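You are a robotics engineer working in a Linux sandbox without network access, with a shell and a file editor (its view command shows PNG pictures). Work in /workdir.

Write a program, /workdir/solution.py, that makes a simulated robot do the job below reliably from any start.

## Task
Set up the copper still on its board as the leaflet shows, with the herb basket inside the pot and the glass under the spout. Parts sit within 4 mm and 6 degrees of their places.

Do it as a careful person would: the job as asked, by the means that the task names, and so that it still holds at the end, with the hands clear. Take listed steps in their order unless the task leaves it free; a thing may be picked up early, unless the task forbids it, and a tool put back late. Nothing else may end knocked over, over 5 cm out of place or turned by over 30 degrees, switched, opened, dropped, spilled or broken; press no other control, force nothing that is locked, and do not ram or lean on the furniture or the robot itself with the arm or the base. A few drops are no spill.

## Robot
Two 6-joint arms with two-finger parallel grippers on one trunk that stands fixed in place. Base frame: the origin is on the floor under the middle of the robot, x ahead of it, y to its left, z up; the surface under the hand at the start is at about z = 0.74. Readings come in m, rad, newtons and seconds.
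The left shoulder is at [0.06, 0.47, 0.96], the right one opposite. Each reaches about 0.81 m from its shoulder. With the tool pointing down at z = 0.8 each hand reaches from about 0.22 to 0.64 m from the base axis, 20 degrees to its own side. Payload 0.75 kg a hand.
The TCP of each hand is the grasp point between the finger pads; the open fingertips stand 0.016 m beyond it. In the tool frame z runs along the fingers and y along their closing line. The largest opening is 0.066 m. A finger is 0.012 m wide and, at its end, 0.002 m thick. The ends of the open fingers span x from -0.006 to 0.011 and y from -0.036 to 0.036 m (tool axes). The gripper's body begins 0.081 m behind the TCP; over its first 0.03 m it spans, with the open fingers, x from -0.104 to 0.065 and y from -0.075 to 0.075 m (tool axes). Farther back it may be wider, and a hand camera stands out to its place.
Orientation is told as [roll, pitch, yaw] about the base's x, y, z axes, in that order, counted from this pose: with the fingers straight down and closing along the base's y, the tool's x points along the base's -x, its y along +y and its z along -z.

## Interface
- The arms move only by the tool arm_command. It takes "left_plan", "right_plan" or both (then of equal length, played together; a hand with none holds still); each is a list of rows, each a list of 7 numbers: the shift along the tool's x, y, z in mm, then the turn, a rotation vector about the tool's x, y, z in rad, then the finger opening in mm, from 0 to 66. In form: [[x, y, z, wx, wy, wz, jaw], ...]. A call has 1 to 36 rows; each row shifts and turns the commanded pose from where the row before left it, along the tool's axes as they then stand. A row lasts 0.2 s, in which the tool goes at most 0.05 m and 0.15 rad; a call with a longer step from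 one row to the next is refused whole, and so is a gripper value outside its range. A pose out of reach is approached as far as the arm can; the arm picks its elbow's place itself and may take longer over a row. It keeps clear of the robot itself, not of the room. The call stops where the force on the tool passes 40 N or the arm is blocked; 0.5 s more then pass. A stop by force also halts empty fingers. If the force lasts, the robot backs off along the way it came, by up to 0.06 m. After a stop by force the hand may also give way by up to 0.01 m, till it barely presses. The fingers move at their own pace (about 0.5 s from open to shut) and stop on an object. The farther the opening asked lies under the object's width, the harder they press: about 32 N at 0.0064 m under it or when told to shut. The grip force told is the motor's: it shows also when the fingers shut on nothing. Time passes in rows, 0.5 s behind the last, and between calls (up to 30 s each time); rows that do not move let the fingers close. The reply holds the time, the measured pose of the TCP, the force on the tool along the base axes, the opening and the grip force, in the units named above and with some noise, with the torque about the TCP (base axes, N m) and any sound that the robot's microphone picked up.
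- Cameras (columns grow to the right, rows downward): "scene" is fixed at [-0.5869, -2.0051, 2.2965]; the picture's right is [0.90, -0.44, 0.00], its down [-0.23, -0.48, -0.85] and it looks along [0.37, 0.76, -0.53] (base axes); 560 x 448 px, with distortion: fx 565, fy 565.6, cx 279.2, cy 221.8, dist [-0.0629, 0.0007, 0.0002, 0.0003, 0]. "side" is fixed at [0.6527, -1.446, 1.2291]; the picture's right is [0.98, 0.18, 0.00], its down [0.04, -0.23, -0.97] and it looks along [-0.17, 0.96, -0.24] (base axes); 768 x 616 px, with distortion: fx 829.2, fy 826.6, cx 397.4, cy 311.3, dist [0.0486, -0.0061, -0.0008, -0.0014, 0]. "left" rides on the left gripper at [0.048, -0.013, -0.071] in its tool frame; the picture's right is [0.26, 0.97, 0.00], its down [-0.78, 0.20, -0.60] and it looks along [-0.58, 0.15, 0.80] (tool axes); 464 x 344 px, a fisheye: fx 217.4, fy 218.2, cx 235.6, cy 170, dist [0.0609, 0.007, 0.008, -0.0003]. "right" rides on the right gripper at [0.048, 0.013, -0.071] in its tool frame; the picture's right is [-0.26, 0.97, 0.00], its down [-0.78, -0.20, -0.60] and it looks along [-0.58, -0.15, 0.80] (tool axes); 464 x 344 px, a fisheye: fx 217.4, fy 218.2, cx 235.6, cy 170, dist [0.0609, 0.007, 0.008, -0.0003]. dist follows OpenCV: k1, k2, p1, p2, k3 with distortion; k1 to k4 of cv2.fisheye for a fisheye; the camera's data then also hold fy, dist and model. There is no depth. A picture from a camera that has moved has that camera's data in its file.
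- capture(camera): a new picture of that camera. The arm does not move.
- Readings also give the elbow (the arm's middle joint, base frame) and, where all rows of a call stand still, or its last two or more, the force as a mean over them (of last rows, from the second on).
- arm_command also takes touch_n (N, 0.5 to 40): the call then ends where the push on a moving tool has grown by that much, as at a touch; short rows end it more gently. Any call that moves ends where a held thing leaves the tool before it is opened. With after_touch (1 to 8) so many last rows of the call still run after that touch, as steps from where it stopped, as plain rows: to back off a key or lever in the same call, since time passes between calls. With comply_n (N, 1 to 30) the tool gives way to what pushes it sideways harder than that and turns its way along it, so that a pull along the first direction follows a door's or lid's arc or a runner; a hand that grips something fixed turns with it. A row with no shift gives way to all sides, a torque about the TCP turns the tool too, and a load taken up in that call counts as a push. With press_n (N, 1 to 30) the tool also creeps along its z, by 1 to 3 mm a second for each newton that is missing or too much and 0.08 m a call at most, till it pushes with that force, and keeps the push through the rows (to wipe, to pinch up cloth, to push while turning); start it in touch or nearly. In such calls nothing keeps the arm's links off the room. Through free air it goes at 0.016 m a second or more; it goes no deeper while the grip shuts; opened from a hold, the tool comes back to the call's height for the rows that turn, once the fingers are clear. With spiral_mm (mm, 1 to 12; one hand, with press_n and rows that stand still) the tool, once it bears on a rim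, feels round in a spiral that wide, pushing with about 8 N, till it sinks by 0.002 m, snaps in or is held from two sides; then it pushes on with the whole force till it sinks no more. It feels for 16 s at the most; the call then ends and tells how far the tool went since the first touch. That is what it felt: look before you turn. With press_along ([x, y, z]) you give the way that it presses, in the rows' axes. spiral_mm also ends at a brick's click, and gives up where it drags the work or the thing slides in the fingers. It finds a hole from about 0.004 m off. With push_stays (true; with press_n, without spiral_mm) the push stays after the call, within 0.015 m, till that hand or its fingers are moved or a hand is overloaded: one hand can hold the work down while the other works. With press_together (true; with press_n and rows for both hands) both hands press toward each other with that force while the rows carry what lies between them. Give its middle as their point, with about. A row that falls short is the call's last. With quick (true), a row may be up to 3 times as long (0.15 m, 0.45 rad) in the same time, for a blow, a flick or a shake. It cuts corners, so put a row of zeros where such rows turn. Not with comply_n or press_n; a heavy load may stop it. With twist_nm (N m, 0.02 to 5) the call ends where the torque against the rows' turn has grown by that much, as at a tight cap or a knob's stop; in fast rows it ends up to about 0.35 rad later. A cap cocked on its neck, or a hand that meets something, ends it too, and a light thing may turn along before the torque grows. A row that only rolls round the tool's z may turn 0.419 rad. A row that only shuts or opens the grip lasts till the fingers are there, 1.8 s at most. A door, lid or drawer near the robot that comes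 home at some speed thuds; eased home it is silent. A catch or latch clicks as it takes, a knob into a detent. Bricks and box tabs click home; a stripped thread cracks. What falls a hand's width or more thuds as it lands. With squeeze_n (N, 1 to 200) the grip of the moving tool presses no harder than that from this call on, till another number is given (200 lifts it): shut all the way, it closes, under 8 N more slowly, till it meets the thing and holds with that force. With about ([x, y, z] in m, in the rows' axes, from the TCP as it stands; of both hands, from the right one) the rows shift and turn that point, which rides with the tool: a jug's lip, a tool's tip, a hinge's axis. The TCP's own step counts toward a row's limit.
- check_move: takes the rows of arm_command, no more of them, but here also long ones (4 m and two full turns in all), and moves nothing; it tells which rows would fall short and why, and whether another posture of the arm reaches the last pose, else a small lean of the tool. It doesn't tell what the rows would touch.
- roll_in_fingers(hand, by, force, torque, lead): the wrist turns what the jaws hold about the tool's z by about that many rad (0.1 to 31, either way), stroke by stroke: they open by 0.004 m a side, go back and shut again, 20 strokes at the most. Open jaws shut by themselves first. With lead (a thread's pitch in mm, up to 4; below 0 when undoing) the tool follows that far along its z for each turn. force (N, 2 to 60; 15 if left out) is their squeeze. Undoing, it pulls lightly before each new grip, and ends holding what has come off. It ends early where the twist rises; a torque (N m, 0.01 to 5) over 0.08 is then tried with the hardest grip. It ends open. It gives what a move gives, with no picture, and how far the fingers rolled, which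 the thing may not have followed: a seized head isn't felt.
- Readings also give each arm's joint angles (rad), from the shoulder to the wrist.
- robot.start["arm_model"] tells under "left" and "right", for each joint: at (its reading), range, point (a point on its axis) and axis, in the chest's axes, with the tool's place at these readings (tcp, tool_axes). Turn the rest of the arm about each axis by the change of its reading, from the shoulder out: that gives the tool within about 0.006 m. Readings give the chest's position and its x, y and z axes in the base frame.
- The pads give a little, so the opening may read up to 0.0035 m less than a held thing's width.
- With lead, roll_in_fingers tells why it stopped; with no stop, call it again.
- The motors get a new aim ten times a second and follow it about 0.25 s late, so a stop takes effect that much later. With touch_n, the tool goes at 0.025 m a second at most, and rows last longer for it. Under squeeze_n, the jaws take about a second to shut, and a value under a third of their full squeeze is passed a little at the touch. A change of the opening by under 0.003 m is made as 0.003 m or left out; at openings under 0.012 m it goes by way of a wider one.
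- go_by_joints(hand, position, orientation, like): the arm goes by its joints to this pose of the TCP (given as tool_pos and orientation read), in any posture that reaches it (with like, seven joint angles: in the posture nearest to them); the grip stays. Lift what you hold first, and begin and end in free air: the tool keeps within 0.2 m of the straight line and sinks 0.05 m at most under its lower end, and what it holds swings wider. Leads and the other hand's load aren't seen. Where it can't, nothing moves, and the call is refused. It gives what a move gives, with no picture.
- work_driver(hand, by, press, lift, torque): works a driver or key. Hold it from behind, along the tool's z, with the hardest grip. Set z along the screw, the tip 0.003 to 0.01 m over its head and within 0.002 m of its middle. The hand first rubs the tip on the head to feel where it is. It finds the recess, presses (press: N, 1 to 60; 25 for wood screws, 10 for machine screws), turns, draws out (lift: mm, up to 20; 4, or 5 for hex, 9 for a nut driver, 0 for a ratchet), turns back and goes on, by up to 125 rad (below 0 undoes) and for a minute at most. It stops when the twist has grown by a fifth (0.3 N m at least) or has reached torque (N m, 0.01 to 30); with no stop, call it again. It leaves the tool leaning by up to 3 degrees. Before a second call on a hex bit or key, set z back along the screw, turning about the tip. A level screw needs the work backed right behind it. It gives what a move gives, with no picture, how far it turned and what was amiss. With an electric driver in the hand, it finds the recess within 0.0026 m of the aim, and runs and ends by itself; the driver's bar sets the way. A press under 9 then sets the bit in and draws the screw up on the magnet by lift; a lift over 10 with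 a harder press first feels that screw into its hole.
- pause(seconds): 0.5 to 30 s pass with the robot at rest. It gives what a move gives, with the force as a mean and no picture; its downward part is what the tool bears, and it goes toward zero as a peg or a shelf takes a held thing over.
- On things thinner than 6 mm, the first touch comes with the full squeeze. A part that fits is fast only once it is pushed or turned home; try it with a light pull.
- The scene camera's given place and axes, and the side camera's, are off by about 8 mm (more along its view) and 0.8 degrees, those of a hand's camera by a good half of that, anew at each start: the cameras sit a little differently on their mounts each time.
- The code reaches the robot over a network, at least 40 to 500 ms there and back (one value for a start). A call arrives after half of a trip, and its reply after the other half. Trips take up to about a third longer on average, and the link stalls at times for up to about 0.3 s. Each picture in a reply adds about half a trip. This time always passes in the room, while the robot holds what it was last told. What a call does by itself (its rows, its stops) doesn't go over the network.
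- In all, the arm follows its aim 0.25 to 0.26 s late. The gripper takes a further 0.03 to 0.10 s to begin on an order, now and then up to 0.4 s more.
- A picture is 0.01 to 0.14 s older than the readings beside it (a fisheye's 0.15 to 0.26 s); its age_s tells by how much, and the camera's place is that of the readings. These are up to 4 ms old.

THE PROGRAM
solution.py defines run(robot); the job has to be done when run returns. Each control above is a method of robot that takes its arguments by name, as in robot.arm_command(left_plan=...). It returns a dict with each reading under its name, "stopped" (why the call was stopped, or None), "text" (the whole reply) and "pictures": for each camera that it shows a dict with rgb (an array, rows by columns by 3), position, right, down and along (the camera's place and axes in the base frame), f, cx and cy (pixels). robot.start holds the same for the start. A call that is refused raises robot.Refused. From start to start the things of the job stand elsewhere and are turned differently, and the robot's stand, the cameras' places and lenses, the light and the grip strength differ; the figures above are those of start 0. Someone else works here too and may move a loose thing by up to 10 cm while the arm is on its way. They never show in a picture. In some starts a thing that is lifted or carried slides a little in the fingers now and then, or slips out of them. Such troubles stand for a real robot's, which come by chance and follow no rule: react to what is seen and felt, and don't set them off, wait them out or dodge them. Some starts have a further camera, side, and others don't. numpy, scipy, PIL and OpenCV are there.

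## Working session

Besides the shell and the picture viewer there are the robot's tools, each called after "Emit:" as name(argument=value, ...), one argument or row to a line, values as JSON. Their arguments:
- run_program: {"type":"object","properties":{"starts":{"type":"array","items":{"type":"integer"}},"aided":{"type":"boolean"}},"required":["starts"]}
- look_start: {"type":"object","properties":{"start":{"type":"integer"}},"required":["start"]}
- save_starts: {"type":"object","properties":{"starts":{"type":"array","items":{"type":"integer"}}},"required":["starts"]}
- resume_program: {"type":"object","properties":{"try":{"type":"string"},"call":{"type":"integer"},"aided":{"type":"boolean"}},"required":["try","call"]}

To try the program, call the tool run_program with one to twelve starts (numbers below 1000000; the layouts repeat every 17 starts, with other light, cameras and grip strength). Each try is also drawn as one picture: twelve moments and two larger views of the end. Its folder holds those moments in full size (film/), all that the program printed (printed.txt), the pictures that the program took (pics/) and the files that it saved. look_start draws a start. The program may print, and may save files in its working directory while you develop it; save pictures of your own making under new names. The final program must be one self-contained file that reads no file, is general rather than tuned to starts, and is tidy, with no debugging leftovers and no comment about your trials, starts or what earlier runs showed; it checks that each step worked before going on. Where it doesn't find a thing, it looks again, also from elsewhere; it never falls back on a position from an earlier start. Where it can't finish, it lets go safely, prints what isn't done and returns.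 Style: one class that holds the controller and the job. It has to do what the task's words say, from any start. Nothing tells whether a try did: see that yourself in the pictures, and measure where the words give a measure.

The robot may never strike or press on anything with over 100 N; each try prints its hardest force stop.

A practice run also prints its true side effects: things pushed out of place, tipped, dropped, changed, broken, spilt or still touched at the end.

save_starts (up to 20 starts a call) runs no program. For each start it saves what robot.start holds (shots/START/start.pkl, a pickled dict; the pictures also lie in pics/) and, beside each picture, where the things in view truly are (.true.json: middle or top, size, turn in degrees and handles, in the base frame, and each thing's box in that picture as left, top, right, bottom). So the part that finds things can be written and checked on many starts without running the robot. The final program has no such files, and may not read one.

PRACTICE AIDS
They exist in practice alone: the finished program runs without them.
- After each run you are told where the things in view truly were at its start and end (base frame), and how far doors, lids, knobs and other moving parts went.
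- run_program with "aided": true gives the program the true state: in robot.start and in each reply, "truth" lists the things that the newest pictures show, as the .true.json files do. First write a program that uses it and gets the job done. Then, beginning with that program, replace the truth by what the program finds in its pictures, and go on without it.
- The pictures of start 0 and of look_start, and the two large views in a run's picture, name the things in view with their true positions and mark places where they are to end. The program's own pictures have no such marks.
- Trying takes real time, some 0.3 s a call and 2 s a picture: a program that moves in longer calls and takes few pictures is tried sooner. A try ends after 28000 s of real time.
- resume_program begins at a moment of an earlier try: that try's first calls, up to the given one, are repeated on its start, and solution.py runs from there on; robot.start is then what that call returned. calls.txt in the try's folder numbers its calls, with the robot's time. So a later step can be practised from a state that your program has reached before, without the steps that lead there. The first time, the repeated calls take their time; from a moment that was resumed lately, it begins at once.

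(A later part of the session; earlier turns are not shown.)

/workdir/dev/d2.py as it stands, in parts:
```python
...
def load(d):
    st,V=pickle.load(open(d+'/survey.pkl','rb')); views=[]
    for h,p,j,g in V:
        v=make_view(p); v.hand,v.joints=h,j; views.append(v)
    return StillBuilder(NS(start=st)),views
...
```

```bash
cd /workdir; cat src/6d_plan.py src/6e_job.py
```

```text
    # ------------------------------------------------------------ planning

    def seat(self, name):
        """Where a part belongs, by the places of the parts that bear it."""
        part = PARTS[name]
        support = self.pose(part.support)
        if name != "pipe":
            return frame(apply(support, part.seat + UP * part.entry) - UP * part.entry) @ spin(heading(support))
        top, inlet = (apply(self.pose(below), UP * SHAPES[below].high[2]) for below in ("head", "cooler"))
        span = inlet - top
        height = top[2] - SHAPES["head"].high[2] + part.seat[2]
        return frame([*(top + span / 2)[:2], height]) @ spin(np.arctan2(span[1], span[0])) @ frame(
            [-PIPE_SPAN * MM / 2, 0, 0])

    def reach_costs(self, hand, tools, lift):
        return (self.strains(hand, tools) + 0.4 * self.strains(hand, raised(tools, lift), -0.04)
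                + 0.2 * self.strains(hand, backed(tools), -0.04))

    def hold_costs(self, hand, holds, pose, lift, scene):
        """Adds to the costs of holds on a part what it takes to reach it at a pose, to lift it, and to back off."""
        frames, openings, costs = holds
        tools = pose @ frames
        costs = costs + self.reach_costs(hand, tools, lift)
        scene = scene[(np.linalg.norm(scene - pose[:3, 3], axis=1) < 0.36) | (scene[:, 2] > 0.9)]
        for i in np.flatnonzero(np.isfinite(costs)):
            clear = np.inf
            for tool in (tools[i], backed(tools[i], 0.02), backed(tools[i]), raised(tools[i], lift)):
                if clear >= 2 * MM:
                    clear = min(clear, room(hand, tool, openings[i], scene))
            costs[i] += 1.5 * max(1 - clear / 0.014, 0) ** 2 if clear >= 2 * MM else np.inf
        return costs

    def any_holds(self, name):
        part = graspable(name)
        return part.frames, part.opening, part.cost

    def present_holds(self, name):
        """The hold that a hand has on a part, for each turn that leaves the part as it is."""
        frames = np.array([turn @ inverse(self.own_pose(name)) for turn in same_turns(name)])
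        return frames, np.full(len(frames), self.release_opening(self.held_by[name])), np.zeros(len(frames))

    def release_opening(self, hand):
        return min(self.width[hand] + 0.014, OPEN)

    def stopovers(self, name, scene):
        """Poses at which a part can change hands: in the air, or on the free table if it stands safely."""
        turns = [spin(angle) for angle in turns_of(name, 15 * DEG)] if name in PERIOD else [np.eye(4)]
        tree, model = cKDTree(scene), SHAPES[name]
        if name in ("pipe", "thermometer"):
            middles = [(x, y, z) for x in (0.33, 0.42, 0.51) for y in (-0.22, -0.11, 0, 0.11, 0.22) for z in (0.95, 1.03)]
            poses = [frame(middle) @ turn @ frame(-(model.low + model.high) / 2) for middle in middles for turn in turns]
            return [pose for pose in poses if tree.query(apply(pose, model.cloud[::9]))[0].min() > 0.06]
        spots = np.mgrid[0.3:0.67:0.02, -0.3:0.31:0.02, TABLE:1:1].reshape(3, -1).T
        clear = cKDTree(scene[:, :2]).query(spots[:, :2])[0] - np.abs([model.low[:2], model.high[:2]]).max()
        spots = spots[(clear > 0.015) & (spots[:, 0] - model.high[0] > TABLE_EDGE + 0.01)]
        return [frame(spot) @ turn for spot in spots[::len(spots) * len(turns) // 250 + 1] for turn in turns]

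    def handover_cost(self, name, pose, giver, holds, giving, taking):
        """The best pair of holds that keeps two hands apart: its cost and the giver's hold."""
        part, taker = PARTS[name], OTHER[giver]
        best = np.inf, 0
        for i in np.argsort(giving)[:40]:
            if giving[i] + taking.min() >= best[0]:
                break
            arm = arm_cloud(giver, pose @ holds[0][i], holds[1][i], 1)
            for j in np.argsort(taking)[:80]:
                if giving[i] + taking[j] >= best[0]:
                    break
                clear = min(hand_room(backed(pose @ part.frames[j], back), part.opening[j], arm) for back in (0, 0.03))
                if clear > 4 * MM:
                    best = min(best, (giving[i] + taking[j] + 1.5 * max(1 - clear / 0.014, 0) ** 2, i))
        return best

    def best_way(self, name, holds):
        """Chooses a hand and one of its holds, and the stopover that the part needs on its way, if any."""
        scene, seat, lift = self.clouds([name]), self.seat(name), PARTS[name].entry + HOVER
        best = SimpleNamespace(cost=np.inf)
        for hand in holds:
            costs = self.hold_costs(hand, holds[hand], seat, lift, scene)
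            if costs.min() < best.cost:
                best = SimpleNamespace(cost=costs.min(), hand=hand, hold=costs.argmin(), stopover=None)
        if best.cost < STOPOVER_COST + 0.3:
            return best
        frames, openings, _ = self.any_holds(name)
        onward = {hand: (frames, openings, best_of_kind(name, self.hold_costs(hand, self.any_holds(name), seat, lift, scene)))
                  for hand in HANDS}

        def least(hand, frames, _, costs, pose):
            usable = np.isfinite(costs)
            return (costs[usable] + self.strains(hand, pose @ frames[usable])).min(initial=np.inf)

        ranked = []
        for pose in self.stopovers(name, scene):
            aloft = pose[2, 3] > TABLE + 0.02
            second = {hand: least(hand, *onward[hand], pose) for hand in HANDS}
            for giver in holds:
                taker = OTHER[giver] if aloft else min(HANDS, key=second.get)
                near = 0.1 * np.linalg.norm(pose[:3, 3] - seat[:3, 3])
                ranked.append((least(giver, *holds[giver], pose) + second[taker] + near, len(ranked), pose, giver, taker))
        for rank, (cost, _, pose, giver, taker) in enumerate(sorted(ranked)[:40]):
            if cost + STOPOVER_COST >= best.cost or rank >= 8 and np.isfinite(best.cost):
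                break
            giving = self.hold_costs(giver, holds[giver], pose, HOVER, scene)
            taking = self.hold_costs(taker, onward[taker], pose, HOVER, scene)
            cost, hold = giving.min() + taking.min(), giving.argmin()
            if pose[2, 3] > TABLE + 0.02:
                cost, hold = self.handover_cost(name, pose, giver, holds[giver], giving, taking)
            if cost + STOPOVER_COST < best.cost:
                best = SimpleNamespace(cost=cost + STOPOVER_COST, hand=giver, hold=hold, stopover=pose)
        if not np.isfinite(best.cost):
            raise Failure(f"no hand can bring the {name} to its place")
        return best

    def best_grasp(self, name):
        """The hand and the grasp with which to take a part, from the table or from the other hand."""
        part, pose, giver = graspable(name), self.pose(name), self.held_by.get(name)
        scene = self.clouds([name])
        if giver:
            scene = np.r_[scene, arm_cloud(giver, self.tool(giver), self.release_opening(giver), 1)]
        taking = {hand: self.hold_costs(hand, self.any_holds(name), pose, 0 if giver else self.lift_for(name), scene)
                  for hand in HANDS if hand != giver}
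        way = self.best_way(name, {hand: (part.frames, part.opening, best_of_kind(name, costs))
                                   for hand, costs in taking.items()})
        return way.hand, name, np.where(part.kind == part.kind[way.hold], taking[way.hand], np.inf).argmin()

    def lift_for(self, name):
        """How far a part has to rise to come free of what it stands in."""
        in_seat = np.linalg.norm(self.pose(name)[:3, 3] - self.seat(name)[:3, 3]) < 0.03
        return HOVER + (PARTS[name].entry if in_seat or name == "pipe" else 0)

    def watch(self, hand, target, subjects, earlier=(), keep_clear=(), distances=(0.17, 0.21, 0.26, 0.32), dip=0.5):
        """Brings a camera to where it sees parts round a target well, across the earlier lines of sight, and looks."""
        self.jaw[hand] = OPEN
        tools, ways, distance = viewpoints(self.mount(hand), target, np.array(distances))
        travel = np.linalg.norm((self.postures(hand, tools) - self.joints[hand]) * [1, 1, 1, 0.3, 0.3, 0.3], axis=1)
        costs = (self.strains(hand, tools, 0.05) + 6 * distance + 1.5 * (np.arcsin(-ways[:, 2]) - dip) ** 2 + 0.15 * travel
                 + sum(2 * (unit(ways[:, :2]) @ unit(way[:2])) ** 2 for way in earlier))
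        other = OTHER[hand]
        scene = np.concatenate([self.scene(hand)] + [arm_cloud(other, tool, OPEN) for tool in keep_clear])
        marks = {}
        for name in subjects:
            cloud = apply(self.pose(name), SHAPES[name].cloud)
            marks[name] = cloud[np.argsort(np.linalg.norm(cloud - target, axis=1))[:240:10]]
        screens = [(name, SHAPES[name], inverse(self.pose(name))) for name in self.anchor] + [
            (None, model, inverse(pose)) for model, pose in hand_pieces(self.tool(other), self.width[other])]

        def hidden(name, eye):
            return np.any([blocked(model, apply(back, eye), apply(back, marks[name])) for screen, model, back in screens
                           if screen not in subjects], 0).mean()

        choices = []
        for i in np.argsort(costs)[:np.isfinite(costs).sum()][:500]:
            if len(choices) >= 40 or choices and min(choices)[0] < costs[i]:
                break
            if room(hand, tools[i], OPEN, scene) > 0.024:
                eye = (tools[i] @ self.mount(hand))[:3, 3]
                choices.append((costs[i] + 4 * max((hidden(name, eye) for name in subjects), default=0), i))
        for _, i in sorted(choices)[:5]:
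            stages = self.route(hand, tools[i])
            if stages:
                self.drive(hand, stages)
                view = self.look(hand)
                view.way = ways[i]
                return view
        raise Failure(f"the {hand} camera finds no place to look from")

    # ------------------------------------------------------------ looking for things

    def survey(self):
        """Looks all over the table with both hands and finds everything anew."""
        views = []
        for hand in HANDS:
            self.jaw[hand] = OPEN
            self.park(hand)
        for hand in HANDS:
            for x, y, z, azimuth, tilt in SURVEY:
                self.travel(hand, frame([x, y * SIDE[hand], z], aimed(azimuth * SIDE[hand] * DEG, tilt * DEG)))
                views.append(self.picture(hand))
            self.park(hand)
        self.make_sense(views, views[:3] + views[len(SURVEY):][:3])

    def nearest_free_hand(self, point):
        return min((hand for hand in HANDS if not self.load_of(hand)), key=lambda hand: np.linalg.norm(SHOULDER[hand] - point))

    def look_round(self, hand, target, subjects, count, distances=(0.22, 0.27, 0.33), dip=0.8):
        views = []
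        for _ in range(count):
            views.append(self.watch(hand, target, subjects, [view.way for view in views[-2:]], distances=distances, dip=dip))
        return views

    def find_again(self, name):
        """Looks for a part round the place where it was last seen."""
        centre = self.pose(name)[:3, 3]
        del self.anchor[name]
        self.held_by.pop(name, None)
        hand = self.nearest_free_hand(centre)
        views = self.look_round(hand, centre, [], 3, (0.3, 0.35, 0.4), 1.0)
        self.search([name], views, centre)
        if name not in self.anchor:
            raise Failure(f"the {name} is lost")
        self.replay(views, [name])

    def make_out_spout(self):
        """Looks at the cooler from all sides until it is clear where its spout points."""
        views = []
        while self.clarity["cooler"] < 15:
            if len(views) == 6:
                raise Failure("the cooler's spout cannot be made out")
            middle = apply(self.pose("cooler"), UP * 0.03)
            views.append(self.watch(self.nearest_free_hand(middle), middle, ["cooler"], [view.way for view in views],
                                    dip=0.7))
            pose, self.clarity["cooler"] = self.best_turn("cooler", self.pose("cooler"), views)
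            self.believe("cooler", pose, self.resting_doubt("cooler", pose, 2, 4))

    def sees(self, hand, name):
        fit = self.look(hand).fits.get(name)
        return bool(fit and fit.good)

    def confirm(self, hand, name):
        """Makes sure that a part is where it is thought to be, or near it."""
        if self.sees(hand, name):
            return
        self.loosen(name, self.play_of(name, 4, 4))
        if not self.sees(hand, name):
            raise Lost(name)

    def play_of(self, name, shift, turn):
        """The covariance of a part that may have shifted and turned by so many mm and degrees."""
        if name not in self.held_by:
            return self.resting_doubt(name, self.pose(name), shift, turn)
        about_pads = carried(frame(-PAD) @ self.own_pose(name))
        return about_pads @ spread([shift, 0.3 * shift, shift], [0.4 * turn, turn, 0.4 * turn]) @ about_pads.T

    # ------------------------------------------------------------ handling

    def pick(self, hand, name, index):
        """Takes a part from the table, from its seat or from the other hand."""
        part, giver, lift = PARTS[name], self.held_by.get(name), self.lift_for(name)
        grasp = part.frames[index]
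        if not giver:
            self.park(OTHER[hand])
        self.jaw[hand] = part.opening[index]
        self.travel(hand, backed(self.pose(name) @ grasp))
        self.confirm(hand, name)
        self.settle(hand, backed(self.pose(name) @ grasp, 0.024), 2 * MM)
        self.confirm(hand, name)
        self.settle(hand, self.pose(name) @ grasp, 1.2 * MM)
        self.confirm(hand, name)
        if np.linalg.norm(gap(self.tool(hand), self.pose(name) @ grasp)[:3]) > 1.5 * MM:
            self.settle(hand, self.pose(name) @ grasp, MM)
        in_hand = inverse(self.tool(hand)) @ self.pose(name)
        self.set_jaw(hand, 0)
        if not -7 * MM < self.width[hand] - part.width[index] < 3 * MM:
            self.set_jaw(hand, part.opening[index])
            self.glide(hand, backed(self.tool(hand)))
            raise Failure(f"the fingers did not close on the {name}")
        self.believe(name, in_hand, spread(0.5, 0.5), hand)
        self.seated.discard(name)
        if giver:
            self.set_jaw(giver, self.release_opening(giver))
            self.glide(giver, backed(self.tool(giver)))
        else:
            self.glide(hand, raised(self.tool(hand), lift), learn=False)
        self.loosen(name, self.play_of(name, 1.5, 5))
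        self.confirm(hand, name)

    def check_hold(self, hand, name):
        """Finds out how a part sits in the fingers after a move."""
        if self.width[hand] < PARTS[name].width.min() - 8 * MM or self.width[hand] < 1.5 * MM:
            raise Lost(name)
        self.loosen(name, self.play_of(name, 0.5, 1.5))
        self.confirm(hand, name)

    def lined_up(self, name, target):
        """The pose of a held part, leaning as it does, at which its leads are where they are at the target."""
        pose, leads = self.pose(name), PARTS[name].leads
        now, wanted = apply(pose, leads), apply(target, leads)
        a, b = ((points - points.mean(0))[:, :2] @ [1, 1j] for points in (now, wanted))
        return frame(wanted.mean(0)) @ spin(np.angle((b * a.conj()).sum())) @ frame(-now.mean(0)) @ pose

    def offset(self, name, target):
        """How far a part's leads are beside their places at the target, and how far above them."""
        misses = apply(self.pose(name), PARTS[name].leads) - apply(target, PARTS[name].leads)
        return np.linalg.norm(misses[:, :2], axis=1).max(), misses[:, 2].max()

    def bring(self, hand, name, target, tolerance, upright=False, **options):
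        goal = target if upright else self.lined_up(name, target)
        self.settle(hand, goal @ inverse(self.own_pose(name)), tolerance, **options)
        self.loosen(name, self.play_of(name, 0.1, 0.3))

    def insert(self, hand, name, turn):
        """Lowers a held part into its seat while the other hand's camera watches."""
        part, watcher = PARTS[name], OTHER[hand]
        subjects = [name, part.support] + ["cooler"] * (name == "pipe")

        def above(height):
            return raised(self.seat(name) @ turn, height)

        self.travel(hand, above(part.entry + HOVER) @ inverse(self.own_pose(name)))
        self.check_hold(hand, name)
        mouth = apply(above(part.entry + 0.004), part.leads).mean(0)
        last = above(0) @ inverse(self.own_pose(name))
        ways = []
        for height in (0.009, 0.004):
            ways.append(self.watch(watcher, mouth, subjects, ways, [last, backed(last)]).way)
            self.bring(hand, name, above(part.entry + height), MM, upright=True)
            self.look(hand)
        for _ in range(3):
            for _ in range(5):
                self.look(watcher)
                beside, over = self.offset(name, above(part.entry))
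                if beside < 0.6 * MM and over < 5 * MM:
                    break
                self.bring(hand, name, above(part.entry + 0.003), 0.5 * MM)
                self.look(hand)
            if self.lower(hand, name, above):
                return self.let_go(hand, name)
            self.bring(hand, name, above(part.entry + 0.005), MM, upright=True)
            self.check_hold(hand, name)
        raise Failure(f"the {name} does not go into its seat")

    def lower(self, hand, name, above):
        """Lowers a part step by step; tells whether it went down to its seat."""
        entry = PARTS[name].entry
        heights = np.linspace(max(entry - 0.004, 0), 0, int(entry / 0.015) + 2) if entry > 0.008 else [0]
        for height in heights:
            self.glide(hand, self.lined_up(name, above(height)) @ inverse(self.own_pose(name)), 0.2, learn=False)
            self.loosen(name, self.play_of(name, 1, 1.5))
            self.look(hand)
            self.look(OTHER[hand])
            beside, over = self.offset(name, above(height))
            if beside > 2.5 * MM or over > 3 * MM:
                return False
        return True

    def let_go(self, hand, name):
        pose = levelled(self.pose(name))
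        self.set_jaw(hand, self.release_opening(hand))
        self.believe(name, pose, spread(1.5, [1, 1, 2]))
        self.look(hand)
        self.glide(hand, backed(self.tool(hand)))
        self.look(hand)

    def set_down(self, hand, name, pose):
        """Stands a held part on the table."""
        self.travel(hand, raised(pose, HOVER) @ inverse(self.own_pose(name)))
        self.check_hold(hand, name)
        self.bring(hand, name, raised(pose, 0.005), MM, upright=True)
        self.look(hand)
        self.glide(hand, self.lined_up(name, pose) @ inverse(self.own_pose(name)), 0.2, learn=False)
        self.let_go(hand, name)

    def deliver(self, name):
        """Takes a held part to its seat, or as far as a stopover."""
        hand = self.held_by[name]
        self.park(OTHER[hand])
        holds = self.present_holds(name)
        way = self.best_way(name, {hand: holds})
        turn = same_turns(name)[way.hold]
        if way.stopover is None:
            self.insert(hand, name, turn)
            self.look(OTHER[hand])
        elif way.stopover[2, 3] < TABLE + 0.02:
            self.set_down(hand, name, way.stopover @ turn)
        else:
            self.travel(hand, way.stopover @ holds[0][way.hold])
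            self.check_hold(hand, name)
            self.pick(*self.best_grasp(name))

    def is_home(self, name):
        if name in self.held_by or name not in self.anchor:
            return False
        seat, pose = self.seat(name), self.pose(name)
        turn = wrapped(heading(pose) - heading(seat), PERIOD[name]) if name in PERIOD else 0
        return np.linalg.norm(pose[:3, 3] - seat[:3, 3]) < 3 * MM and abs(turn) < 4 * DEG and lean(pose) < 4 * DEG

    def install(self, name):
        troubles = 0
        while not self.is_home(name):
            try:
                if name in self.held_by:
                    self.deliver(name)
                    continue
                if name == "cooler":
                    self.make_out_spout()
                self.pick(*self.best_grasp(name))
            except Lost as lost:
                self.find_again(lost.args[0])
            troubles += 1
            if troubles > 4:
                raise Failure(f"the {name} is not in its place")
        self.seated.add(name)

    def build(self):
        for hand in HANDS:
            self.take_control(hand)
        self.survey()
        for name in PARTS:
            self.install(name)
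        for hand in HANDS:
            self.park(hand)


def run(robot):
    StillBuilder(robot).build()
```

```bash
cd /workdir; cat dev/tail_log.py dev/build.py dev/cfg.py dev/lib.py; cat dev/p1.py dev/p2.py; ls runs/011_start1 runs/011_start1/*/ | head -80
```

```text
import pickle,time,os,traceback
np.set_printoptions(precision=1,suppress=True,linewidth=200)
exec(open('/workdir/dev/truth.py').read())
CFG=dict(resume=None,until=None)
exec(open('/workdir/dev/cfg.py').read())
LOG=open('log.txt','w',buffering=1); T0=time.time(); os.makedirs('v',exist_ok=True); os.makedirs('st',exist_ok=True)
class Tap:
    def __init__(s,r): s.r=r; s.start=r.start; s.n=0; s.Refused=r.Refused; s.truth={}; s.fresh={}; s.t=0; s.take(r.start)
    def take(s,r):
        s.t=r.get('t',s.t)
        if r.get('pictures') and 'truth' in r:
            P=true_poses(r['truth']); s.fresh={NAMES[t['name']]:(t,P[NAMES[t['name']]]) for t in r['truth'] if t['name'] in NAMES}; s.truth.update(s.fresh)
    def __getattr__(s,k):
        def f(**a):
            r=getattr(s.r,k)(**a); s.n+=1; s.take(r)
            extra=[l for l in r['text'].split('\n') if not l.startswith(('left_','right_','t:','chest','head pan','taken')) and 'joints allow' not in l and l.strip()]
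            if r.get('stopped') or extra: say('   !!',r.get('stopped'),extra)
            return r
        return f
def say(*a): print(f'{TAP.n} t{TAP.t:.0f}',*a,file=LOG)
def V(x,k=1e3): return '('+' '.join(f'{v*k:.1f}' for v in np.ravel(x))+')'
def wrap(name,before=None,after=None):
    f=getattr(StillBuilder,name)
    def g(B,*a,**k):
        if before: before(B,*a,**k)
        try: r=f(B,*a,**k)
        except Failure as e: say('  FAIL in',name,repr(e)); raise
        if after: after(B,r,*a,**k)
        return r
    setattr(StillBuilder,name,g)
def tilt_of(T): return np.degrees(np.arccos(-T[2,2]))
def after_look(B,v,hand,names=None):
    n=getattr(B,'active',None); s=f' look {hand[0]} '+' '.join(f"{m[:4]}{'' if f.good else '?'}{f.support*100:.0f}"+(f'/{f.surprise:.0f}' if f.surprise>4.5 else '') for m,f in v.fits.items())
    if n in B.anchor:
        P=B.pose(n)
        if n in B.held_by: s+=f' | grip {V(apply(inverse(B.own_pose(n)),PAD))} w{B.width[B.held_by[n]]*1e3:.1f}'
        if all(m in B.anchor for m in [PARTS[n].support]+['cooler']*(n=='pipe')):
            S=B.seat(n)
            if np.linalg.norm((P-S)[:3,3])<.07: s+=f' | seat {V((P-S)[:3,3])}'+(f' yaw {np.degrees(wrapped(heading(P)-heading(S),PERIOD[n])):.1f}' if n in PERIOD else '')
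        s+=f' lean {np.degrees(lean(P)):.1f}'
        if n in TAP.fresh: t,Q=TAP.fresh[n]; s+=f" | true z{Q[2,3]*1e3:.0f} tilt {t['tilt']} d{V((P-Q)[:3,3])}"
    say(s)
    L=dict(v.lens); L['rgb']=cv2.imencode('.png',L['rgb'])[1]
    pickle.dump(dict(lens=L,hand=hand,camera=v.camera,mount=B.mount(hand),poses={m:B.pose(m) for m in B.anchor},tools={h:B.tool(h) for h in HANDS},width=dict(B.width),joints=v.joints,truth=TAP.fresh,fits={m:(f.support,f.count,f.good,f.pose) for m,f in v.fits.items()},active=n),open(f'v/{TAP.n}.pkl','wb'))
def save(B,tag): pickle.dump(({k:v for k,v in B.__dict__.items() if k not in('robot',)},TAP.n,TAP.truth),open(f'st/{tag}.pkl','wb'))
def before_install(B,name):
    B.active=name
    if not B.is_home(name): save(B,name); say('=====',name,f'wall {time.time()-T0:.0f}')
    if CFG['until']==name: raise SystemExit
def after_drive(B,r,hand,stages,*a,**k):
    e=gap(stages[-1][-1],B.tool(hand)); F=B.reading[hand+'_force']
    if np.linalg.norm(e[:3])>.0025 or np.linalg.norm(F)>25 or CFG.get('moves'): say(f'   drive {hand[0]} {len(stages)} err {V(B.tool(hand)[:3,:3]@e[:3])} {np.degrees(np.linalg.norm(e[3:])):.1f}deg F{V(F,1)}')
wrap('look',after=after_look); wrap('install',before_install); wrap('drive',after=after_drive)
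wrap('pick',lambda B,h,n,i:say('PICK',h,n,f'tilt {tilt_of(B.pose(n)@PARTS[n].frames[i]):.0f} at',V(apply(PARTS[n].frames[i],PAD)),'from',V(B.pose(n)[:3,3],100),'q',V(B.postures(h,B.pose(n)@PARTS[n].frames[i]),1)))
wrap('set_jaw',after=lambda B,r,h,o,**k:say(f'  jaw {h[0]} {o*1e3:.0f} -> {B.width[h]*1e3:.1f} F',B.reading[h+'_grip_force']))
wrap('watch',after=lambda B,v,h,t,*a,**k:say(f'  watch az {np.degrees(np.arctan2(v.way[1],v.way[0])):.0f} dip {np.degrees(np.arcsin(-v.way[2])):.0f} d {np.linalg.norm(v.camera[:3,3]-t):.2f}'))
for m in ('insert','lower','set_down','find_again','let_go','survey'): wrap(m,lambda B,*a,m=m,**k:say(m.upper(),*[x for x in a if isinstance(x,str)]))
def run(robot):
    global TAP
    TAP=Tap(robot); B=StillBuilder.__new__(StillBuilder)
    if CFG['resume']:
        D,TAP.n,TAP.truth=pickle.load(open(CFG['resume'],'rb')); B.__dict__.update(D); B.robot=TAP
        StillBuilder.take_control=lambda *a:None; first=StillBuilder.survey
        def skip(B): StillBuilder.survey=first
        StillBuilder.survey=skip
    else: B.__init__(TAP)
    try: B.build()
    except SystemExit: pass
    except BaseException: traceback.print_exc(file=LOG); print(traceback.format_exc()[-300:])
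    save(B,'end'); say('END',f'wall {time.time()-T0:.0f}'); print('home:',sum(B.is_home(n) for n in PARTS if PARTS[n].support in B.anchor),f'wall {time.time()-T0:.0f}')
import glob,sys
src=''.join(open(f).read() for f in sorted(glob.glob('/workdir/src/*.py')))
tail=''.join(open('/workdir/dev/'+f).read()+'\n' for f in sys.argv[1:])
open('/workdir/solution.py','w').write(src+('\n\n'+tail if tail else ''))

import glob,pickle,sys,time
sys.path.insert(0,'/workdir/dev')
_src=''.join(open(_f).read() for _f in sorted(glob.glob('/workdir/src/*.py'))); open('/workdir/dev/_all.py','w').write(_src)
exec(compile(_src,'/workdir/dev/_all.py','exec'))
from sheet import sheet
np.set_printoptions(precision=2,suppress=True,linewidth=190)
NS=SimpleNamespace
exec(open('/workdir/dev/truth.py').read())
def overlay(view,items,s=2,label='',mask=False,gamma=1):
    im=((view.image[...,::-1]/255)**gamma*255).astype(np.uint8)
    if mask: im[view.usable==0,2]=np.maximum(im[view.usable==0,2],170)
    im=cv2.resize(im,None,fx=s,fy=s,interpolation=cv2.INTER_CUBIC)
    for X,c in items:
        for u in project(view.lens,X): cv2.circle(im,tuple(np.round(((u+.5)*s-.5)*16).astype(int)),12,c,-1,shift=4)
    return cv2.putText(cv2.rotate(im,cv2.ROTATE_180),label,(5,20),0,.55,(0,255,255),2)
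def layout(s):
    import json; out={}
    for f in glob.glob(f'/workdir/shots/{s}/pics/*.true.json'):
        j=json.load(open(f)); out.update(true_poses(j if isinstance(j,list) else j['things']))
    return out
from lib import *
def builder(s):
    B=StillBuilder(NS(start=pickle.load(open(f'shots/{s}/start.pkl','rb'))))
    for n,P in layout(s).items(): B.believe(n,P,spread(1,1))
    if 'rest' not in B.anchor: B.believe('rest',B.pose('pipe')@frame([.0803,0,-.012]),spread(1,1))
    for h in HANDS: B.joints[h]=joints_for(h,PARK[h])
    return B
def tl(T): return round(np.degrees(np.arccos(-T[2,2])))
if __name__=='__main__':
  for s in map(int,sys.argv[1:]):
    B=builder(s); out=[]; t=time.time()
    for n in PARTS:
        try:
            txt=n[:4]
            for leg in range(3):
                h,_,i=B.best_grasp(n); G=PARTS[n].frames[i]; B.joints[h]=joints_for(h,B.pose(n)@G)
                if n in B.held_by: B.joints[OTHER[h]]=joints_for(OTHER[h],PARK[OTHER[h]])
                B.width[h]=PARTS[n].width[i]; B.believe(n,inverse(G),spread(1,1),h); H=B.present_holds(n); w=B.best_way(n,{h:H}); P=B.seat(n) if w.stopover is None else w.stopover
                txt+=f' {h[0]}{tl(B.tool(h))}:{w.cost:.1f}'; B.joints[h]=joints_for(h,P@H[0][w.hold])
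                if w.stopover is not None: txt+=' @(%.2f,%.2f,%.2f)'%tuple(P[:3,3])
                if w.stopover is None or P[2,3]<.76: B.believe(n,P,spread(1,1)); B.joints[h]=joints_for(h,PARK[h])
                if w.stopover is None: break
        except Failure as e: txt+=' FAIL'; B.believe(n,B.seat(n),spread(1,1))
        out.append(txt)
    print(s,'%.0fs'%(time.time()-t),' | '.join(out),flush=True)
from p1 import *
for a in sys.argv[1:]:
    s,n=a.split(':'); B=builder(int(s))
    for m in PARTS:
        if m==n: break
        B.believe(m,B.seat(m),spread(1,1))
    sc=B.clouds([n]); P=graspable(n); print(a,'src',B.pose(n)[:3,3],np.degrees(heading(B.pose(n))).round(),'seat',B.seat(n)[:3,3],np.degrees(heading(B.seat(n))).round())
    for nm,pose,lift in (('src',B.pose(n),B.lift_for(n)),('seat',B.seat(n),P.entry+HOVER)):
        for h in HANDS:
            T=pose@P.frames; r=P.cost+B.reach_costs(h,T,lift); ok=np.flatnonzero(np.isfinite(r)); c=B.hold_costs(h,B.any_holds(n),pose,lift,sc)
            rooms=np.array([[room(h,t,P.opening[i],sc) for t in (T[i],backed(T[i],.02),backed(T[i]),raised(T[i],lift))] for i in ok])
            print('  ',nm,h,len(ok),np.isfinite(c).sum(),'tilts',sorted({tl(t) for t in T[np.isfinite(c)]}),'best room',(rooms[rooms.min(1).argmax()]*1e3,tl(T[ok[rooms.min(1).argmax()]])) if len(ok) else '')
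runs/011_start1:
calls.txt
film
film.png
log.txt
pics
printed.txt
solution.py
st
v

runs/011_start1/film/:
00_0s.png
01_22s.png
02_58s.png
03_78s.png
04_132s.png
05_171s.png
06_220s.png
07_270s.png
08_340s.png
09_405s.png
10_504s.png
11_590s.png

runs/011_start1/pics/:
000_left.json
000_left.png
000_right.json
000_right.png
000_scene.json
000_scene.png
000_side.json
000_side.png
008_left.json
008_left.png
010_left.json
010_left.png
013_left.json
013_left.png
015_left.json
015_left.png
018_left.json
018_left.png
020_left.json
020_left.png
023_left.json
023_left.png
025_left.json
025_left.png
028_left.json
028_left.png
030_left.json
030_left.png
034_right.json
034_right.png
037_right.json
037_right.png
040_right.json
040_right.png
042_right.json
042_right.png
045_right.json
045_right.png
047_right.json
047_right.png
050_right.json
050_right.png
052_right.json
052_right.png
055_right.json
055_right.png
057_right.json
057_right.png
063_left.json
063_left.png
064_left.json
064_left.png
066_left.json
066_left.png
```

View /workdir/start0/pics/000_side.png

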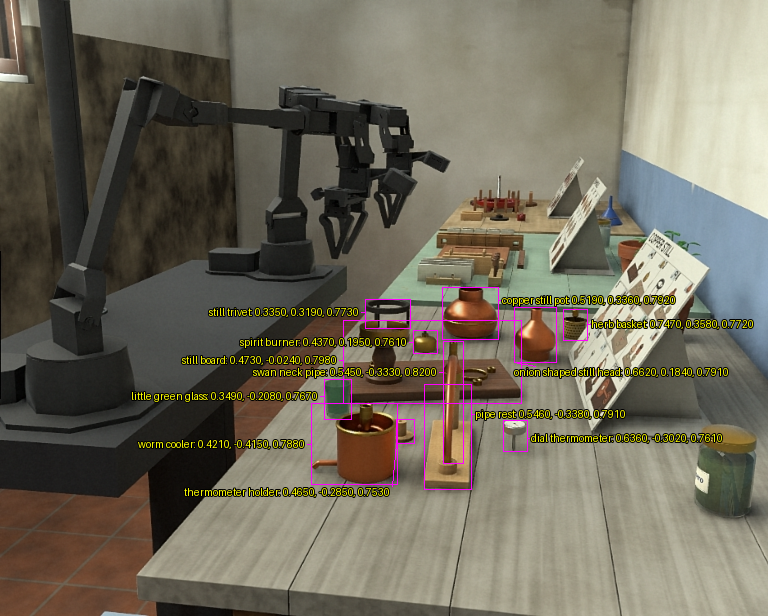

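```bash
cd /workdir; cat dev/truth.py; wc -l runs/011_start1/log.txt runs/011_start13/log.txt; sed -n 95,200p runs/011_start1/log.txt | cut -c1-230
```

```text
NAMES={'still board':'board','spirit burner':'burner','still trivet':'trivet','copper still pot':'pot','herb basket':'basket','onion shaped still head':'head','little green glass':'glass','worm cooler':'cooler','swan neck pipe':'pipe','dial thermometer':'thermometer','thermometer holder':'holder','pipe rest':'rest'}
def true_poses(things):
    out={}
    for t in things:
        n=NAMES.get(t['name'])
        if n is None: continue
        c=t.get('centre') or t['middle']
        T=frame([*c[:2],c[2]-t['size'][2]/2])@spin(np.radians(t['yaw']))
        out[n]=T@frame({'cooler':[0,.018,0],'pipe':[-.0755,0,0]}.get(n,[0,0,0]))
    return out
  226 runs/011_start1/log.txt
  205 runs/011_start13/log.txt
  431 total
187 t364  look l boar79 pot72 cool86 glas78 | grip (-0.3 1.5 93.1) w53.6 | seat (1.3 0.5 5.3) lean 0.3 | true z827 tilt 0 d(-21.3 -12.0 0.2)
188 t364  look r boar90 pot78 triv71 rest88 pipe86 glas86 hold90 | grip (-0.3 1.6 93.1) w53.6 | seat (1.0 0.3 5.2) lean 0.3 | true z827 tilt 0 d(-21.5 -12.2 0.1)
191 t367  look l boar79 pot72 cool87 glas85 | grip (-0.3 1.6 93.1) w53.6 | seat (-0.5 0.8 4.3) lean 0.4 | true z826 tilt 0 d(-21.0 -11.7 0.2)
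192 t367  look r boar90 pot80 triv66 rest87 pipe83 glas87 hold90 | grip (-0.3 1.6 93.1) w53.6 | seat (-0.7 0.7 4.2) lean 0.5 | true z826 tilt 0 d(-21.2 -11.8 0.2)
194 t370  look l boar79 pot72 cool86 glas88 | grip (-0.3 1.6 93.1) w53.6 | seat (-0.4 0.3 3.8) lean 0.4 | true z825 tilt 0 d(-20.9 -12.2 0.8)
194 t370 LOWER left pot
196 t371  look l boar82 pot71 pipe68 cool84 glas90 | grip (-0.2 1.2 92.9) w53.6 | seat (0.0 0.2 1.7) lean 0.3 | true z823 tilt 0 d(-21.5 -11.3 0.7)
197 t371  look r boar90 pot78 triv66 rest86 pipe85 glas87 hold91 | grip (-0.2 1.4 93.1) w53.6 | seat (-0.1 -0.2 1.4) lean 0.3 | true z823 tilt 0 d(-21.6 -11.7 0.4)
197 t371 LET_GO left pot
198 t374   jaw l 66 -> 66.1 F 0.0
199 t374  look l boar80 pot70 pipe77 cool86 glas89 | seat (-0.3 0.8 -4.8) lean 0.3 | true z816 tilt 0 d(-21.8 -10.9 1.2)
200 t376    drive l 1 err (-0.0 -0.3 3.8) 0.3deg F(8.4 -13.0 3.0)
201 t376  look l boar80 pot70 rest79 pipe87 cool89 glas87 | seat (-0.4 0.9 -4.8) lean 0.3 | true z816 tilt 0 d(-21.8 -10.8 1.2)
202 t376  look r boar85 pot70 triv69 rest88 pipe84 glas87 head82 hold91 | seat (-0.1 0.2 -5.1) lean 0.3 | true z816 tilt 0 d(-21.6 -11.4 0.9)
202 t376 PICK left pot tilt 37 at (0.0 0.0 93.0) from (35.6 -8.8 81.7) q (1.0 0.6 1.3 0.0 0.6 -0.0)
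204 t386    drive l 1 err (-1.4 0.9 2.8) 0.2deg F(-1.1 1.4 -0.7)
205 t386  look l boar81 pot68 rest81 pipe84 cool86 glas84 | seat (-0.1 0.2 -5.1) lean 0.3 | true z816 tilt 0 d(-21.6 -11.4 0.9)
207 t389    drive l 1 err (-0.2 -0.5 3.9) 0.6deg F(-0.1 -1.0 -0.6)
209 t391  look l boar82 pot66 pipe85 cool88 glas87 | seat (-0.1 0.3 -5.2) lean 0.3 | true z816 tilt 0 d(-21.6 -11.3 0.9)
212 t395  look l boar83 pot67 pipe73 cool89 glas84 | seat (-0.1 0.3 -5.2) lean 0.3 | true z816 tilt 0 d(-21.6 -11.3 0.9)
213 t396   jaw l 0 -> 53.6 F 32.9
214 t398    drive l 1 err (0.2 -1.0 -3.2) 0.1deg F(0.3 0.2 -6.3)
215 t398  look l pot73 boar82 cool88 glas89 | grip (0.4 -0.6 93.2) w53.6 | seat (-0.2 -0.5 10.7) lean 0.3 | true z832 tilt 0 d(-21.7 -11.1 0.7)
215 t398 INSERT left pot
216 t400    drive l 1 err (0.7 -0.7 -3.2) 0.3deg F(7.6 -14.0 -2.1)
217 t400  look l pot70 boar82 cool86 glas88 | grip (0.4 -0.6 93.2) w53.6 | seat (-0.2 -0.6 15.7) lean 0.3 | true z837 tilt 0 d(-21.7 -11.2 0.7)
219 t405  look r boar79 pot62 rest71 triv74 burn?54 head78 | grip (0.3 -0.2 93.5) w53.6 | seat (0.3 -0.9 15.1) lean 0.3 | true z836 tilt 0 d(-20.2 -11.5 1.1)
219 t405   watch az 102 dip 33 d 0.21
222 t409  look l pot69 boar81 cool88 glas87 | grip (0.3 -0.2 93.5) w53.6 | seat (-0.1 0.1 10.6) lean 0.2 | true z832 tilt 0 d(-20.7 -11.6 0.6)
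224 t415  look r boar94 pot78 triv67 rest90 pipe82 glas88 hold86 | grip (0.3 -0.2 93.5) w53.6 | seat (0.2 -1.1 12.0) lean 0.3 | true z833 tilt 1 d(-21.3 -12.8 1.0)
224 t415   watch az 24 dip 43 d 0.26
229 t421  look l boar80 pot73 cool83 glas85 | grip (0.3 -0.1 93.5) w53.6 | seat (0.1 0.3 3.6) lean 0.1 | true z825 tilt 0 d(-20.4 -11.3 0.6)
230 t421  look r boar89 pot76 triv68 rest88 pipe83 glas87 hold88 | grip (0.3 -0.1 93.6) w53.6 | seat (-0.2 0.1 3.3) lean 0.1 | true z825 tilt 0 d(-20.7 -11.5 0.4)
230 t421 LOWER left pot
232 t423  look l boar84 pot68 pipe66 cool86 glas88 | grip (0.4 -0.3 93.4) w53.6 | seat (-1.0 1.6 -1.0) lean 0.1 | true z820 tilt 0 d(-20.5 -12.0 1.0)
233 t423  look r boar89 pot77 triv62 rest90 pipe84 glas90 hold90 | grip (0.3 -0.1 93.6) w53.6 | seat (-1.2 1.3 -1.2) lean 0.1 | true z820 tilt 0 d(-20.7 -12.3 0.8)
233 t423 LET_GO left pot
234 t426   jaw l 66 -> 66.1 F 0.0
235 t426  look l boar82 pot67 pipe80 cool86 glas85 | seat (-1.3 2.2 -4.8) lean 0.3 | true z816 tilt 0 d(-21.8 -10.6 1.3)
236 t428    drive l 1 err (0.3 1.1 4.1) 0.3deg F(4.1 -6.8 2.0)
237 t428  look l boar80 pot74 rest72 pipe83 cool86 glas86 | seat (-1.2 2.3 -4.8) lean 0.3 | true z816 tilt 0 d(-21.7 -10.6 1.3)
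238 t428  look r boar87 pot71 triv68 rest88 pipe82 glas87 head80 hold90 | seat (-1.1 1.6 -5.2) lean 0.3 | true z816 tilt 0 d(-21.6 -11.1 0.9)
238 t428 PICK left pot tilt 37 at (0.0 0.0 93.0) from (35.5 -8.7 81.7) q (1.0 0.6 1.3 0.0 0.6 -0.1)
241 t437  look l boar80 pot71 rest78 pipe82 cool89 glas86 | seat (-1.0 1.7 -5.2) lean 0.3 | true z816 tilt 0 d(-21.6 -11.0 0.9)
244 t441  look l boar80 pot68 pipe81 cool83 glas88 | seat (-1.0 1.7 -5.2) lean 0.3 | true z816 tilt 0 d(-21.5 -11.0 0.9)
246 t443  look l boar84 pot66 pipe79 cool87 glas84 | seat (-1.0 1.8 -5.2) lean 0.3 | true z816 tilt 0 d(-21.5 -11.0 0.9)
247 t445   jaw l 0 -> 53.6 F 33.2
249 t447  look l pot71 boar81 cool84 glas94 | grip (0.0 0.4 93.0) w53.6 | seat (-0.6 -0.1 12.2) lean 0.3 | true z833 tilt 0 d(-21.1 -11.9 1.3)
249 t447 INSERT left pot
251 t449  look l pot73 boar80 cool78 glas90 | grip (0.0 0.4 93.0) w53.6 | seat (-1.0 -1.5 18.0) lean 0.3 | true z839 tilt 0 d(-21.6 -11.2 1.1)
252 t454    drive r 1 err (1.1 1.3 2.8) 0.4deg F(3.4 2.3 0.9)
253 t454  look r boar79 pot69 rest78 triv80 burn62 head81 | grip (-0.1 0.8 93.3) w53.6 | seat (-0.4 -1.6 17.5) lean 0.2 | true z839 tilt 0 d(-21.0 -12.4 0.6)
253 t454   watch az 102 dip 33 d 0.21
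254 t456    drive l 1 err (1.2 1.0 -2.3) 0.4deg F(-1.8 4.6 -7.0)
257 t459  look l boar80 pot70 cool81 glas90 | grip (-0.1 0.8 93.3) w53.6 | seat (0.3 -0.3 9.9) lean 0.3 | true z832 tilt 0 d(-21.2 -12.0 0.0)
259 t465  look r boar91 pot78 triv80 rest88 pipe81 glas88 hold90 | grip (-0.1 0.7 93.3) w53.6 | seat (0.3 -0.7 10.2) lean 0.3 | true z832 tilt 0 d(-21.3 -12.4 0.3)
259 t465   watch az 24 dip 43 d 0.26
261 t467  look l boar81 pot72 cool90 glas86 | grip (-0.1 0.7 93.3) w53.6 | seat (0.9 0.8 4.4) lean 0.2 | true z826 tilt 0 d(-20.6 -11.9 0.5)
262 t467  look r boar89 pot82 triv68 rest90 pipe81 glas86 hold87 | grip (-0.1 0.8 93.3) w53.6 | seat (0.8 0.6 4.4) lean 0.2 | true z826 tilt 0 d(-20.8 -12.1 0.5)
267 t474  look l boar81 pot70 pipe62 cool90 glas86 | grip (-0.1 0.8 93.3) w53.6 | seat (-0.6 0.7 4.0) lean 0.3 | true z825 tilt 0 d(-21.2 -12.0 1.1)
268 t474  look r boar90 pot81 triv70 rest89 pipe82 glas85 hold87 | grip (-0.1 0.8 93.3) w53.6 | seat (-0.8 0.5 3.9) lean 0.2 | true z825 tilt 0 d(-21.4 -12.2 1.0)
272 t480    drive l 1 err (-0.4 1.3 -3.3) 0.2deg F(0.7 -1.2 -6.5)
273 t480  look l boar81 pot72 pipe67 cool89 glas87 | grip (-0.1 0.8 93.3) w53.6 | seat (-0.5 2.2 1.0) lean 0.4 | true z823 tilt 0 d(-21.1 -11.5 0.1)
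274 t480  look r boar90 pot81 triv73 rest88 pipe81 glas88 hold87 | grip (-0.1 0.8 93.3) w53.6 | seat (-0.7 1.9 0.9) lean 0.4 | true z823 tilt 0 d(-21.2 -11.8 0.0)
277 t484  look l boar81 pot73 pipe71 cool86 glas85 | grip (-0.1 0.8 93.3) w53.6 | seat (-0.3 0.4 3.9) lean 0.4 | true z826 tilt 0 d(-20.9 -12.3 0.0)
278 t484  look r boar90 pot80 triv71 rest89 pipe81 glas88 hold86 | grip (-0.1 0.8 93.3) w53.6 | seat (-0.4 0.2 3.8) lean 0.4 | true z826 tilt 0 d(-21.0 -11.5 -0.0)
278 t484 LOWER left pot
280 t486  look l boar81 pot73 pipe69 cool89 glas86 | grip (0.0 0.5 93.1) w53.2 | seat (-0.2 -0.7 1.4) lean 0.1 | true z823 tilt 0 d(-20.7 -12.3 0.5)
281 t486  look r boar91 pot79 triv69 rest89 pipe83 glas87 hold86 | grip (0.0 0.7 93.3) w53.2 | seat (-0.3 -0.9 1.1) lean 0.1 | true z823 tilt 0 d(-20.9 -12.6 0.2)
281 t486 LET_GO left pot
282 t488   jaw l 66 -> 66.1 F 0.2
283 t488  look l boar82 pot69 pipe81 cool91 glas89 | seat (-0.6 -0.4 -4.9) lean 0.2 | true z816 tilt 0 d(-22.1 -11.1 1.2)
284 t491    drive l 1 err (0.2 -0.5 5.1) 0.6deg F(4.9 -7.8 0.3)
285 t491  look l boar80 pot71 rest77 pipe87 cool89 glas87 | seat (-0.6 -0.2 -4.9) lean 0.3 | true z816 tilt 0 d(-22.1 -11.0 1.3)
286 t491  look r boar87 pot69 triv71 rest88 pipe81 glas86 head77 hold87 | seat (-0.4 -0.9 -5.2) lean 0.3 | true z816 tilt 0 d(-21.9 -11.5 1.0)
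286 t491 PICK left pot tilt 37 at (0.0 0.0 93.0) from (35.6 -9.0 81.7) q (1.0 0.6 1.2 0.0 0.6 -0.0)
288 t500    drive l 1 err (-0.0 0.1 2.9) 0.2deg F(7.7 -12.2 3.0)
289 t500  look l boar82 pot68 rest76 pipe90 cool87 glas90 | seat (-0.3 -0.8 -5.2) lean 0.3 | true z816 tilt 0 d(-21.9 -11.5 1.0)
291 t502  look l boar80 pot64 pipe83 cool89 glas88 | seat (-0.2 -0.7 -5.2) lean 0.3 | true z816 tilt 0 d(-21.8 -11.5 0.9)
294 t506  look l boar82 pot70 pipe76 cool85 glas83 | seat (-0.3 -0.7 -5.2) lean 0.3 | true z816 tilt 0 d(-21.8 -11.4 0.9)
295 t508   jaw l 0 -> 53.6 F 33.0
297 t510  look l pot73 boar78 cool83 glas88 | grip (-0.1 0.6 92.5) w53.6 | seat (1.3 -1.8 13.1) lean 0.1 | true z834 tilt 0 d(-21.2 -11.5 1.2)
297 t510 INSERT left pot
299 t512  look l pot72 boar82 cool87 glas88 | grip (-0.0 0.5 92.4) w53.6 | seat (0.5 0.8 17.1) lean 0.2 | true z838 tilt 0 d(-21.1 -11.0 1.2)
301 t517  look r boar80 pot?44 rest74 triv73 burn?55 head81 | grip (-0.0 0.5 92.4) w53.6 | seat (0.5 0.5 18.0) lean 0.2 | true z838 tilt 1 d(-21.1 -11.3 2.1)
301 t517   watch az 102 dip 33 d 0.21
302 t519    drive l 1 err (-1.5 0.1 -3.8) 0.7deg F(-0.6 1.1 -6.5)
306 t523  look l pot68 boar83 cool88 glas89 | grip (-0.0 0.5 92.4) w53.6 | seat (0.5 -0.2 10.7) lean 0.3 | true z832 tilt 1 d(-21.0 -10.9 0.8)
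308 t529  look r boar91 pot75 triv70 rest91 pipe84 glas86 hold89 | grip (-0.0 0.6 92.6) w53.6 | seat (0.4 -1.1 10.6) lean 0.4 | true z832 tilt 1 d(-21.2 -11.8 0.8)
308 t529   watch az 24 dip 43 d 0.26
310 t532    drive l 1 err (1.5 -1.4 3.2) 0.5deg F(3.6 -5.4 -4.6)
313 t535  look l boar82 pot72 cool79 glas86 | grip (-0.0 0.6 92.5) w53.6 | seat (-0.6 0.7 4.1) lean 0.0 | true z825 tilt 0 d(-21.1 -12.0 1.2)
314 t535  look r boar90 pot78 triv67 rest89 pipe83 glas87 hold89 | grip (-0.0 0.7 92.6) w53.6 | seat (-0.8 0.3 3.9) lean 0.1 | true z826 tilt 0 d(-21.3 -12.4 0.1)
319 t542  look l boar82 pot73 cool86 glas87 | grip (-0.0 0.7 92.5) w53.6 | seat (-0.7 0.5 3.0) lean 0.1 | true z824 tilt 0 d(-21.2 -12.3 1.1)
320 t542  look r boar90 pot79 triv69 rest88 pipe84 glas86 hold88 | grip (-0.1 0.7 92.6) w53.6 | seat (-0.9 0.2 2.8) lean 0.1 | true z825 tilt 0 d(-21.4 -12.5 -0.0)
325 t549  look l boar82 pot73 cool83 glas89 | grip (-0.1 0.8 92.6) w53.6 | seat (-0.2 0.9 2.9) lean 0.1 | true z825 tilt 0 d(-20.7 -11.8 0.1)
326 t549  look r boar90 pot79 triv68 rest88 pipe83 glas87 hold89 | grip (-0.1 0.8 92.6) w53.6 | seat (-0.4 0.8 2.9) lean 0.1 | true z825 tilt 0 d(-20.9 -11.9 0.0)
331 t556  look l boar83 pot73 cool77 glas85 | grip (-0.1 0.8 92.6) w53.6 | seat (-0.6 -0.1 4.4) lean 0.2 | true z826 tilt 0 d(-22.1 -11.9 0.6)
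332 t556  look r boar90 pot78 triv69 rest88 pipe84 glas87 hold89 | grip (-0.1 0.8 92.6) w53.6 | seat (-0.7 -0.3 4.5) lean 0.2 | true z826 tilt 0 d(-22.2 -12.1 0.6)
337 t562  look l boar81 pot71 cool79 glas87 | grip (-0.1 0.8 92.6) w53.6 | seat (1.1 0.2 4.9) lean 0.5 | true z826 tilt 1 d(-21.4 -12.5 1.0)
338 t562  look r boar91 pot76 triv74 rest89 pipe82 glas87 hold89 | grip (-0.1 0.9 92.6) w53.6 | seat (0.9 0.0 4.7) lean 0.5 | true z826 tilt 1 d(-21.6 -12.7 0.9)
341 t566  look l boar81 pot72 cool85 glas86 | grip (-0.1 0.9 92.6) w53.6 | seat (-0.2 0.1 3.8) lean 0.5 | true z825 tilt 1 d(-20.7 -12.6 1.0)
341 t566 LOWER left pot
343 t568  look l boar82 pot73 cool80 glas86 | grip (-0.1 0.7 92.5) w53.6 | seat (-0.3 0.4 1.5) lean 0.5 | true z823 tilt 1 d(-20.7 -12.3 0.6)
344 t568  look r boar90 pot77 triv69 rest87 pipe83 glas88 hold87 | grip (-0.0 0.8 92.7) w53.6 | seat (-0.6 0.3 1.2) lean 0.5 | true z823 tilt 1 d(-21.1 -12.5 0.4)
344 t568 LET_GO left pot
```

```bash
cd /workdir; python -c "
import json
j=json.load(open('shots/0/pics/000_side.true.json'))
print(type(j))
for t in (j if isinstance(j,list) else j['things']): print(t)
"; cat start0/pics/000_side.json | head -30; ls start0 start0/pics pics | head -40
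```

```text
<class 'dict'>
{'name': 'still board', 'centre': [0.473, -0.024, 0.798], 'size': [0.3, 0.18, 0.116], 'yaw': -165.0, 'tilt': 0, 'foot_top_z': [0.74, 0.856], 'box': [343, 320, 521, 403]}
{'name': 'spirit burner', 'centre': [0.437, 0.195, 0.761], 'size': [0.048, 0.048, 0.042], 'yaw': -146.0, 'tilt': 0, 'foot_top_z': [0.74, 0.782], 'box': [413, 330, 437, 353]}
{'name': 'still trivet', 'centre': [0.335, 0.319, 0.773], 'size': [0.1, 0.1, 0.066], 'yaw': -83.0, 'tilt': 0, 'foot_top_z': [0.74, 0.806], 'box': [365, 299, 410, 328]}
{'name': 'copper still pot', 'centre': [0.519, 0.336, 0.792], 'size': [0.12, 0.12, 0.104], 'yaw': -175.0, 'tilt': 0, 'foot_top_z': [0.74, 0.844], 'box': [442, 287, 498, 339]}
{'name': 'herb basket', 'centre': [0.747, 0.358, 0.772], 'size': [0.054, 0.054, 0.064], 'yaw': -114.0, 'tilt': 0, 'foot_top_z': [0.74, 0.804], 'box': [563, 309, 587, 340]}
{'name': 'onion shaped still head', 'centre': [0.662, 0.184, 0.791], 'size': [0.082, 0.078, 0.102], 'yaw': -108.0, 'tilt': 0, 'foot_top_z': [0.74, 0.842], 'box': [514, 307, 556, 362]}
{'name': 'little green glass', 'centre': [0.349, -0.208, 0.767], 'size': [0.043, 0.043, 0.055], 'yaw': -179.0, 'tilt': 0, 'foot_top_z': [0.74, 0.795], 'box': [324, 379, 351, 419]}
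{'name': 'worm cooler', 'centre': [0.421, -0.415, 0.788], 'size': [0.08, 0.116, 0.097], 'yaw': -83.0, 'tilt': 0, 'foot_top_z': [0.74, 0.837], 'box': [311, 403, 397, 484]}
{'name': 'swan neck pipe', 'centre': [0.545, -0.333, 0.82], 'size': [0.181, 0.03, 0.136], 'yaw': -86.0, 'tilt': 0, 'foot_top_z': [0.752, 0.888], 'box': [443, 341, 463, 463]}
{'name': 'dial thermometer', 'centre': [0.636, -0.302, 0.761], 'size': [0.034, 0.034, 0.042], 'yaw': 118.0, 'tilt': 0, 'foot_top_z': [0.74, 0.782], 'box': [503, 420, 527, 451]}
{'name': 'thermometer holder', 'centre': [0.465, -0.285, 0.753], 'size': [0.04, 0.04, 0.027], 'yaw': -90.0, 'tilt': 0, 'foot_top_z': [0.74, 0.767], 'box': [396, 419, 414, 443]}
{'name': 'pipe rest', 'centre': [0.546, -0.338, 0.791], 'size': [0.22, 0.06, 0.102], 'yaw': -86.0, 'tilt': 0, 'foot_top_z': [0.74, 0.842], 'box': [424, 384, 471, 489]}
{"position": [0.6527, -1.446, 1.2291], "right": [0.9844, 0.176, 0.0], "down": [0.0414, -0.2318, -0.9719], "along": [-0.1711, 0.9567, -0.2354], "f": 829.2, "cx": 397.4, "cy": 311.3, "fy": 826.6, "dist": [0.0486, -0.0061, -0.0008, -0.0014, 0], "model": "radial", "age_s": 0.024}pics:

start0:
pics

start0/pics:
000_left.json
000_left.png
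000_right.json
000_right.png
000_scene.json
000_scene.png
000_side.json
000_side.png
```

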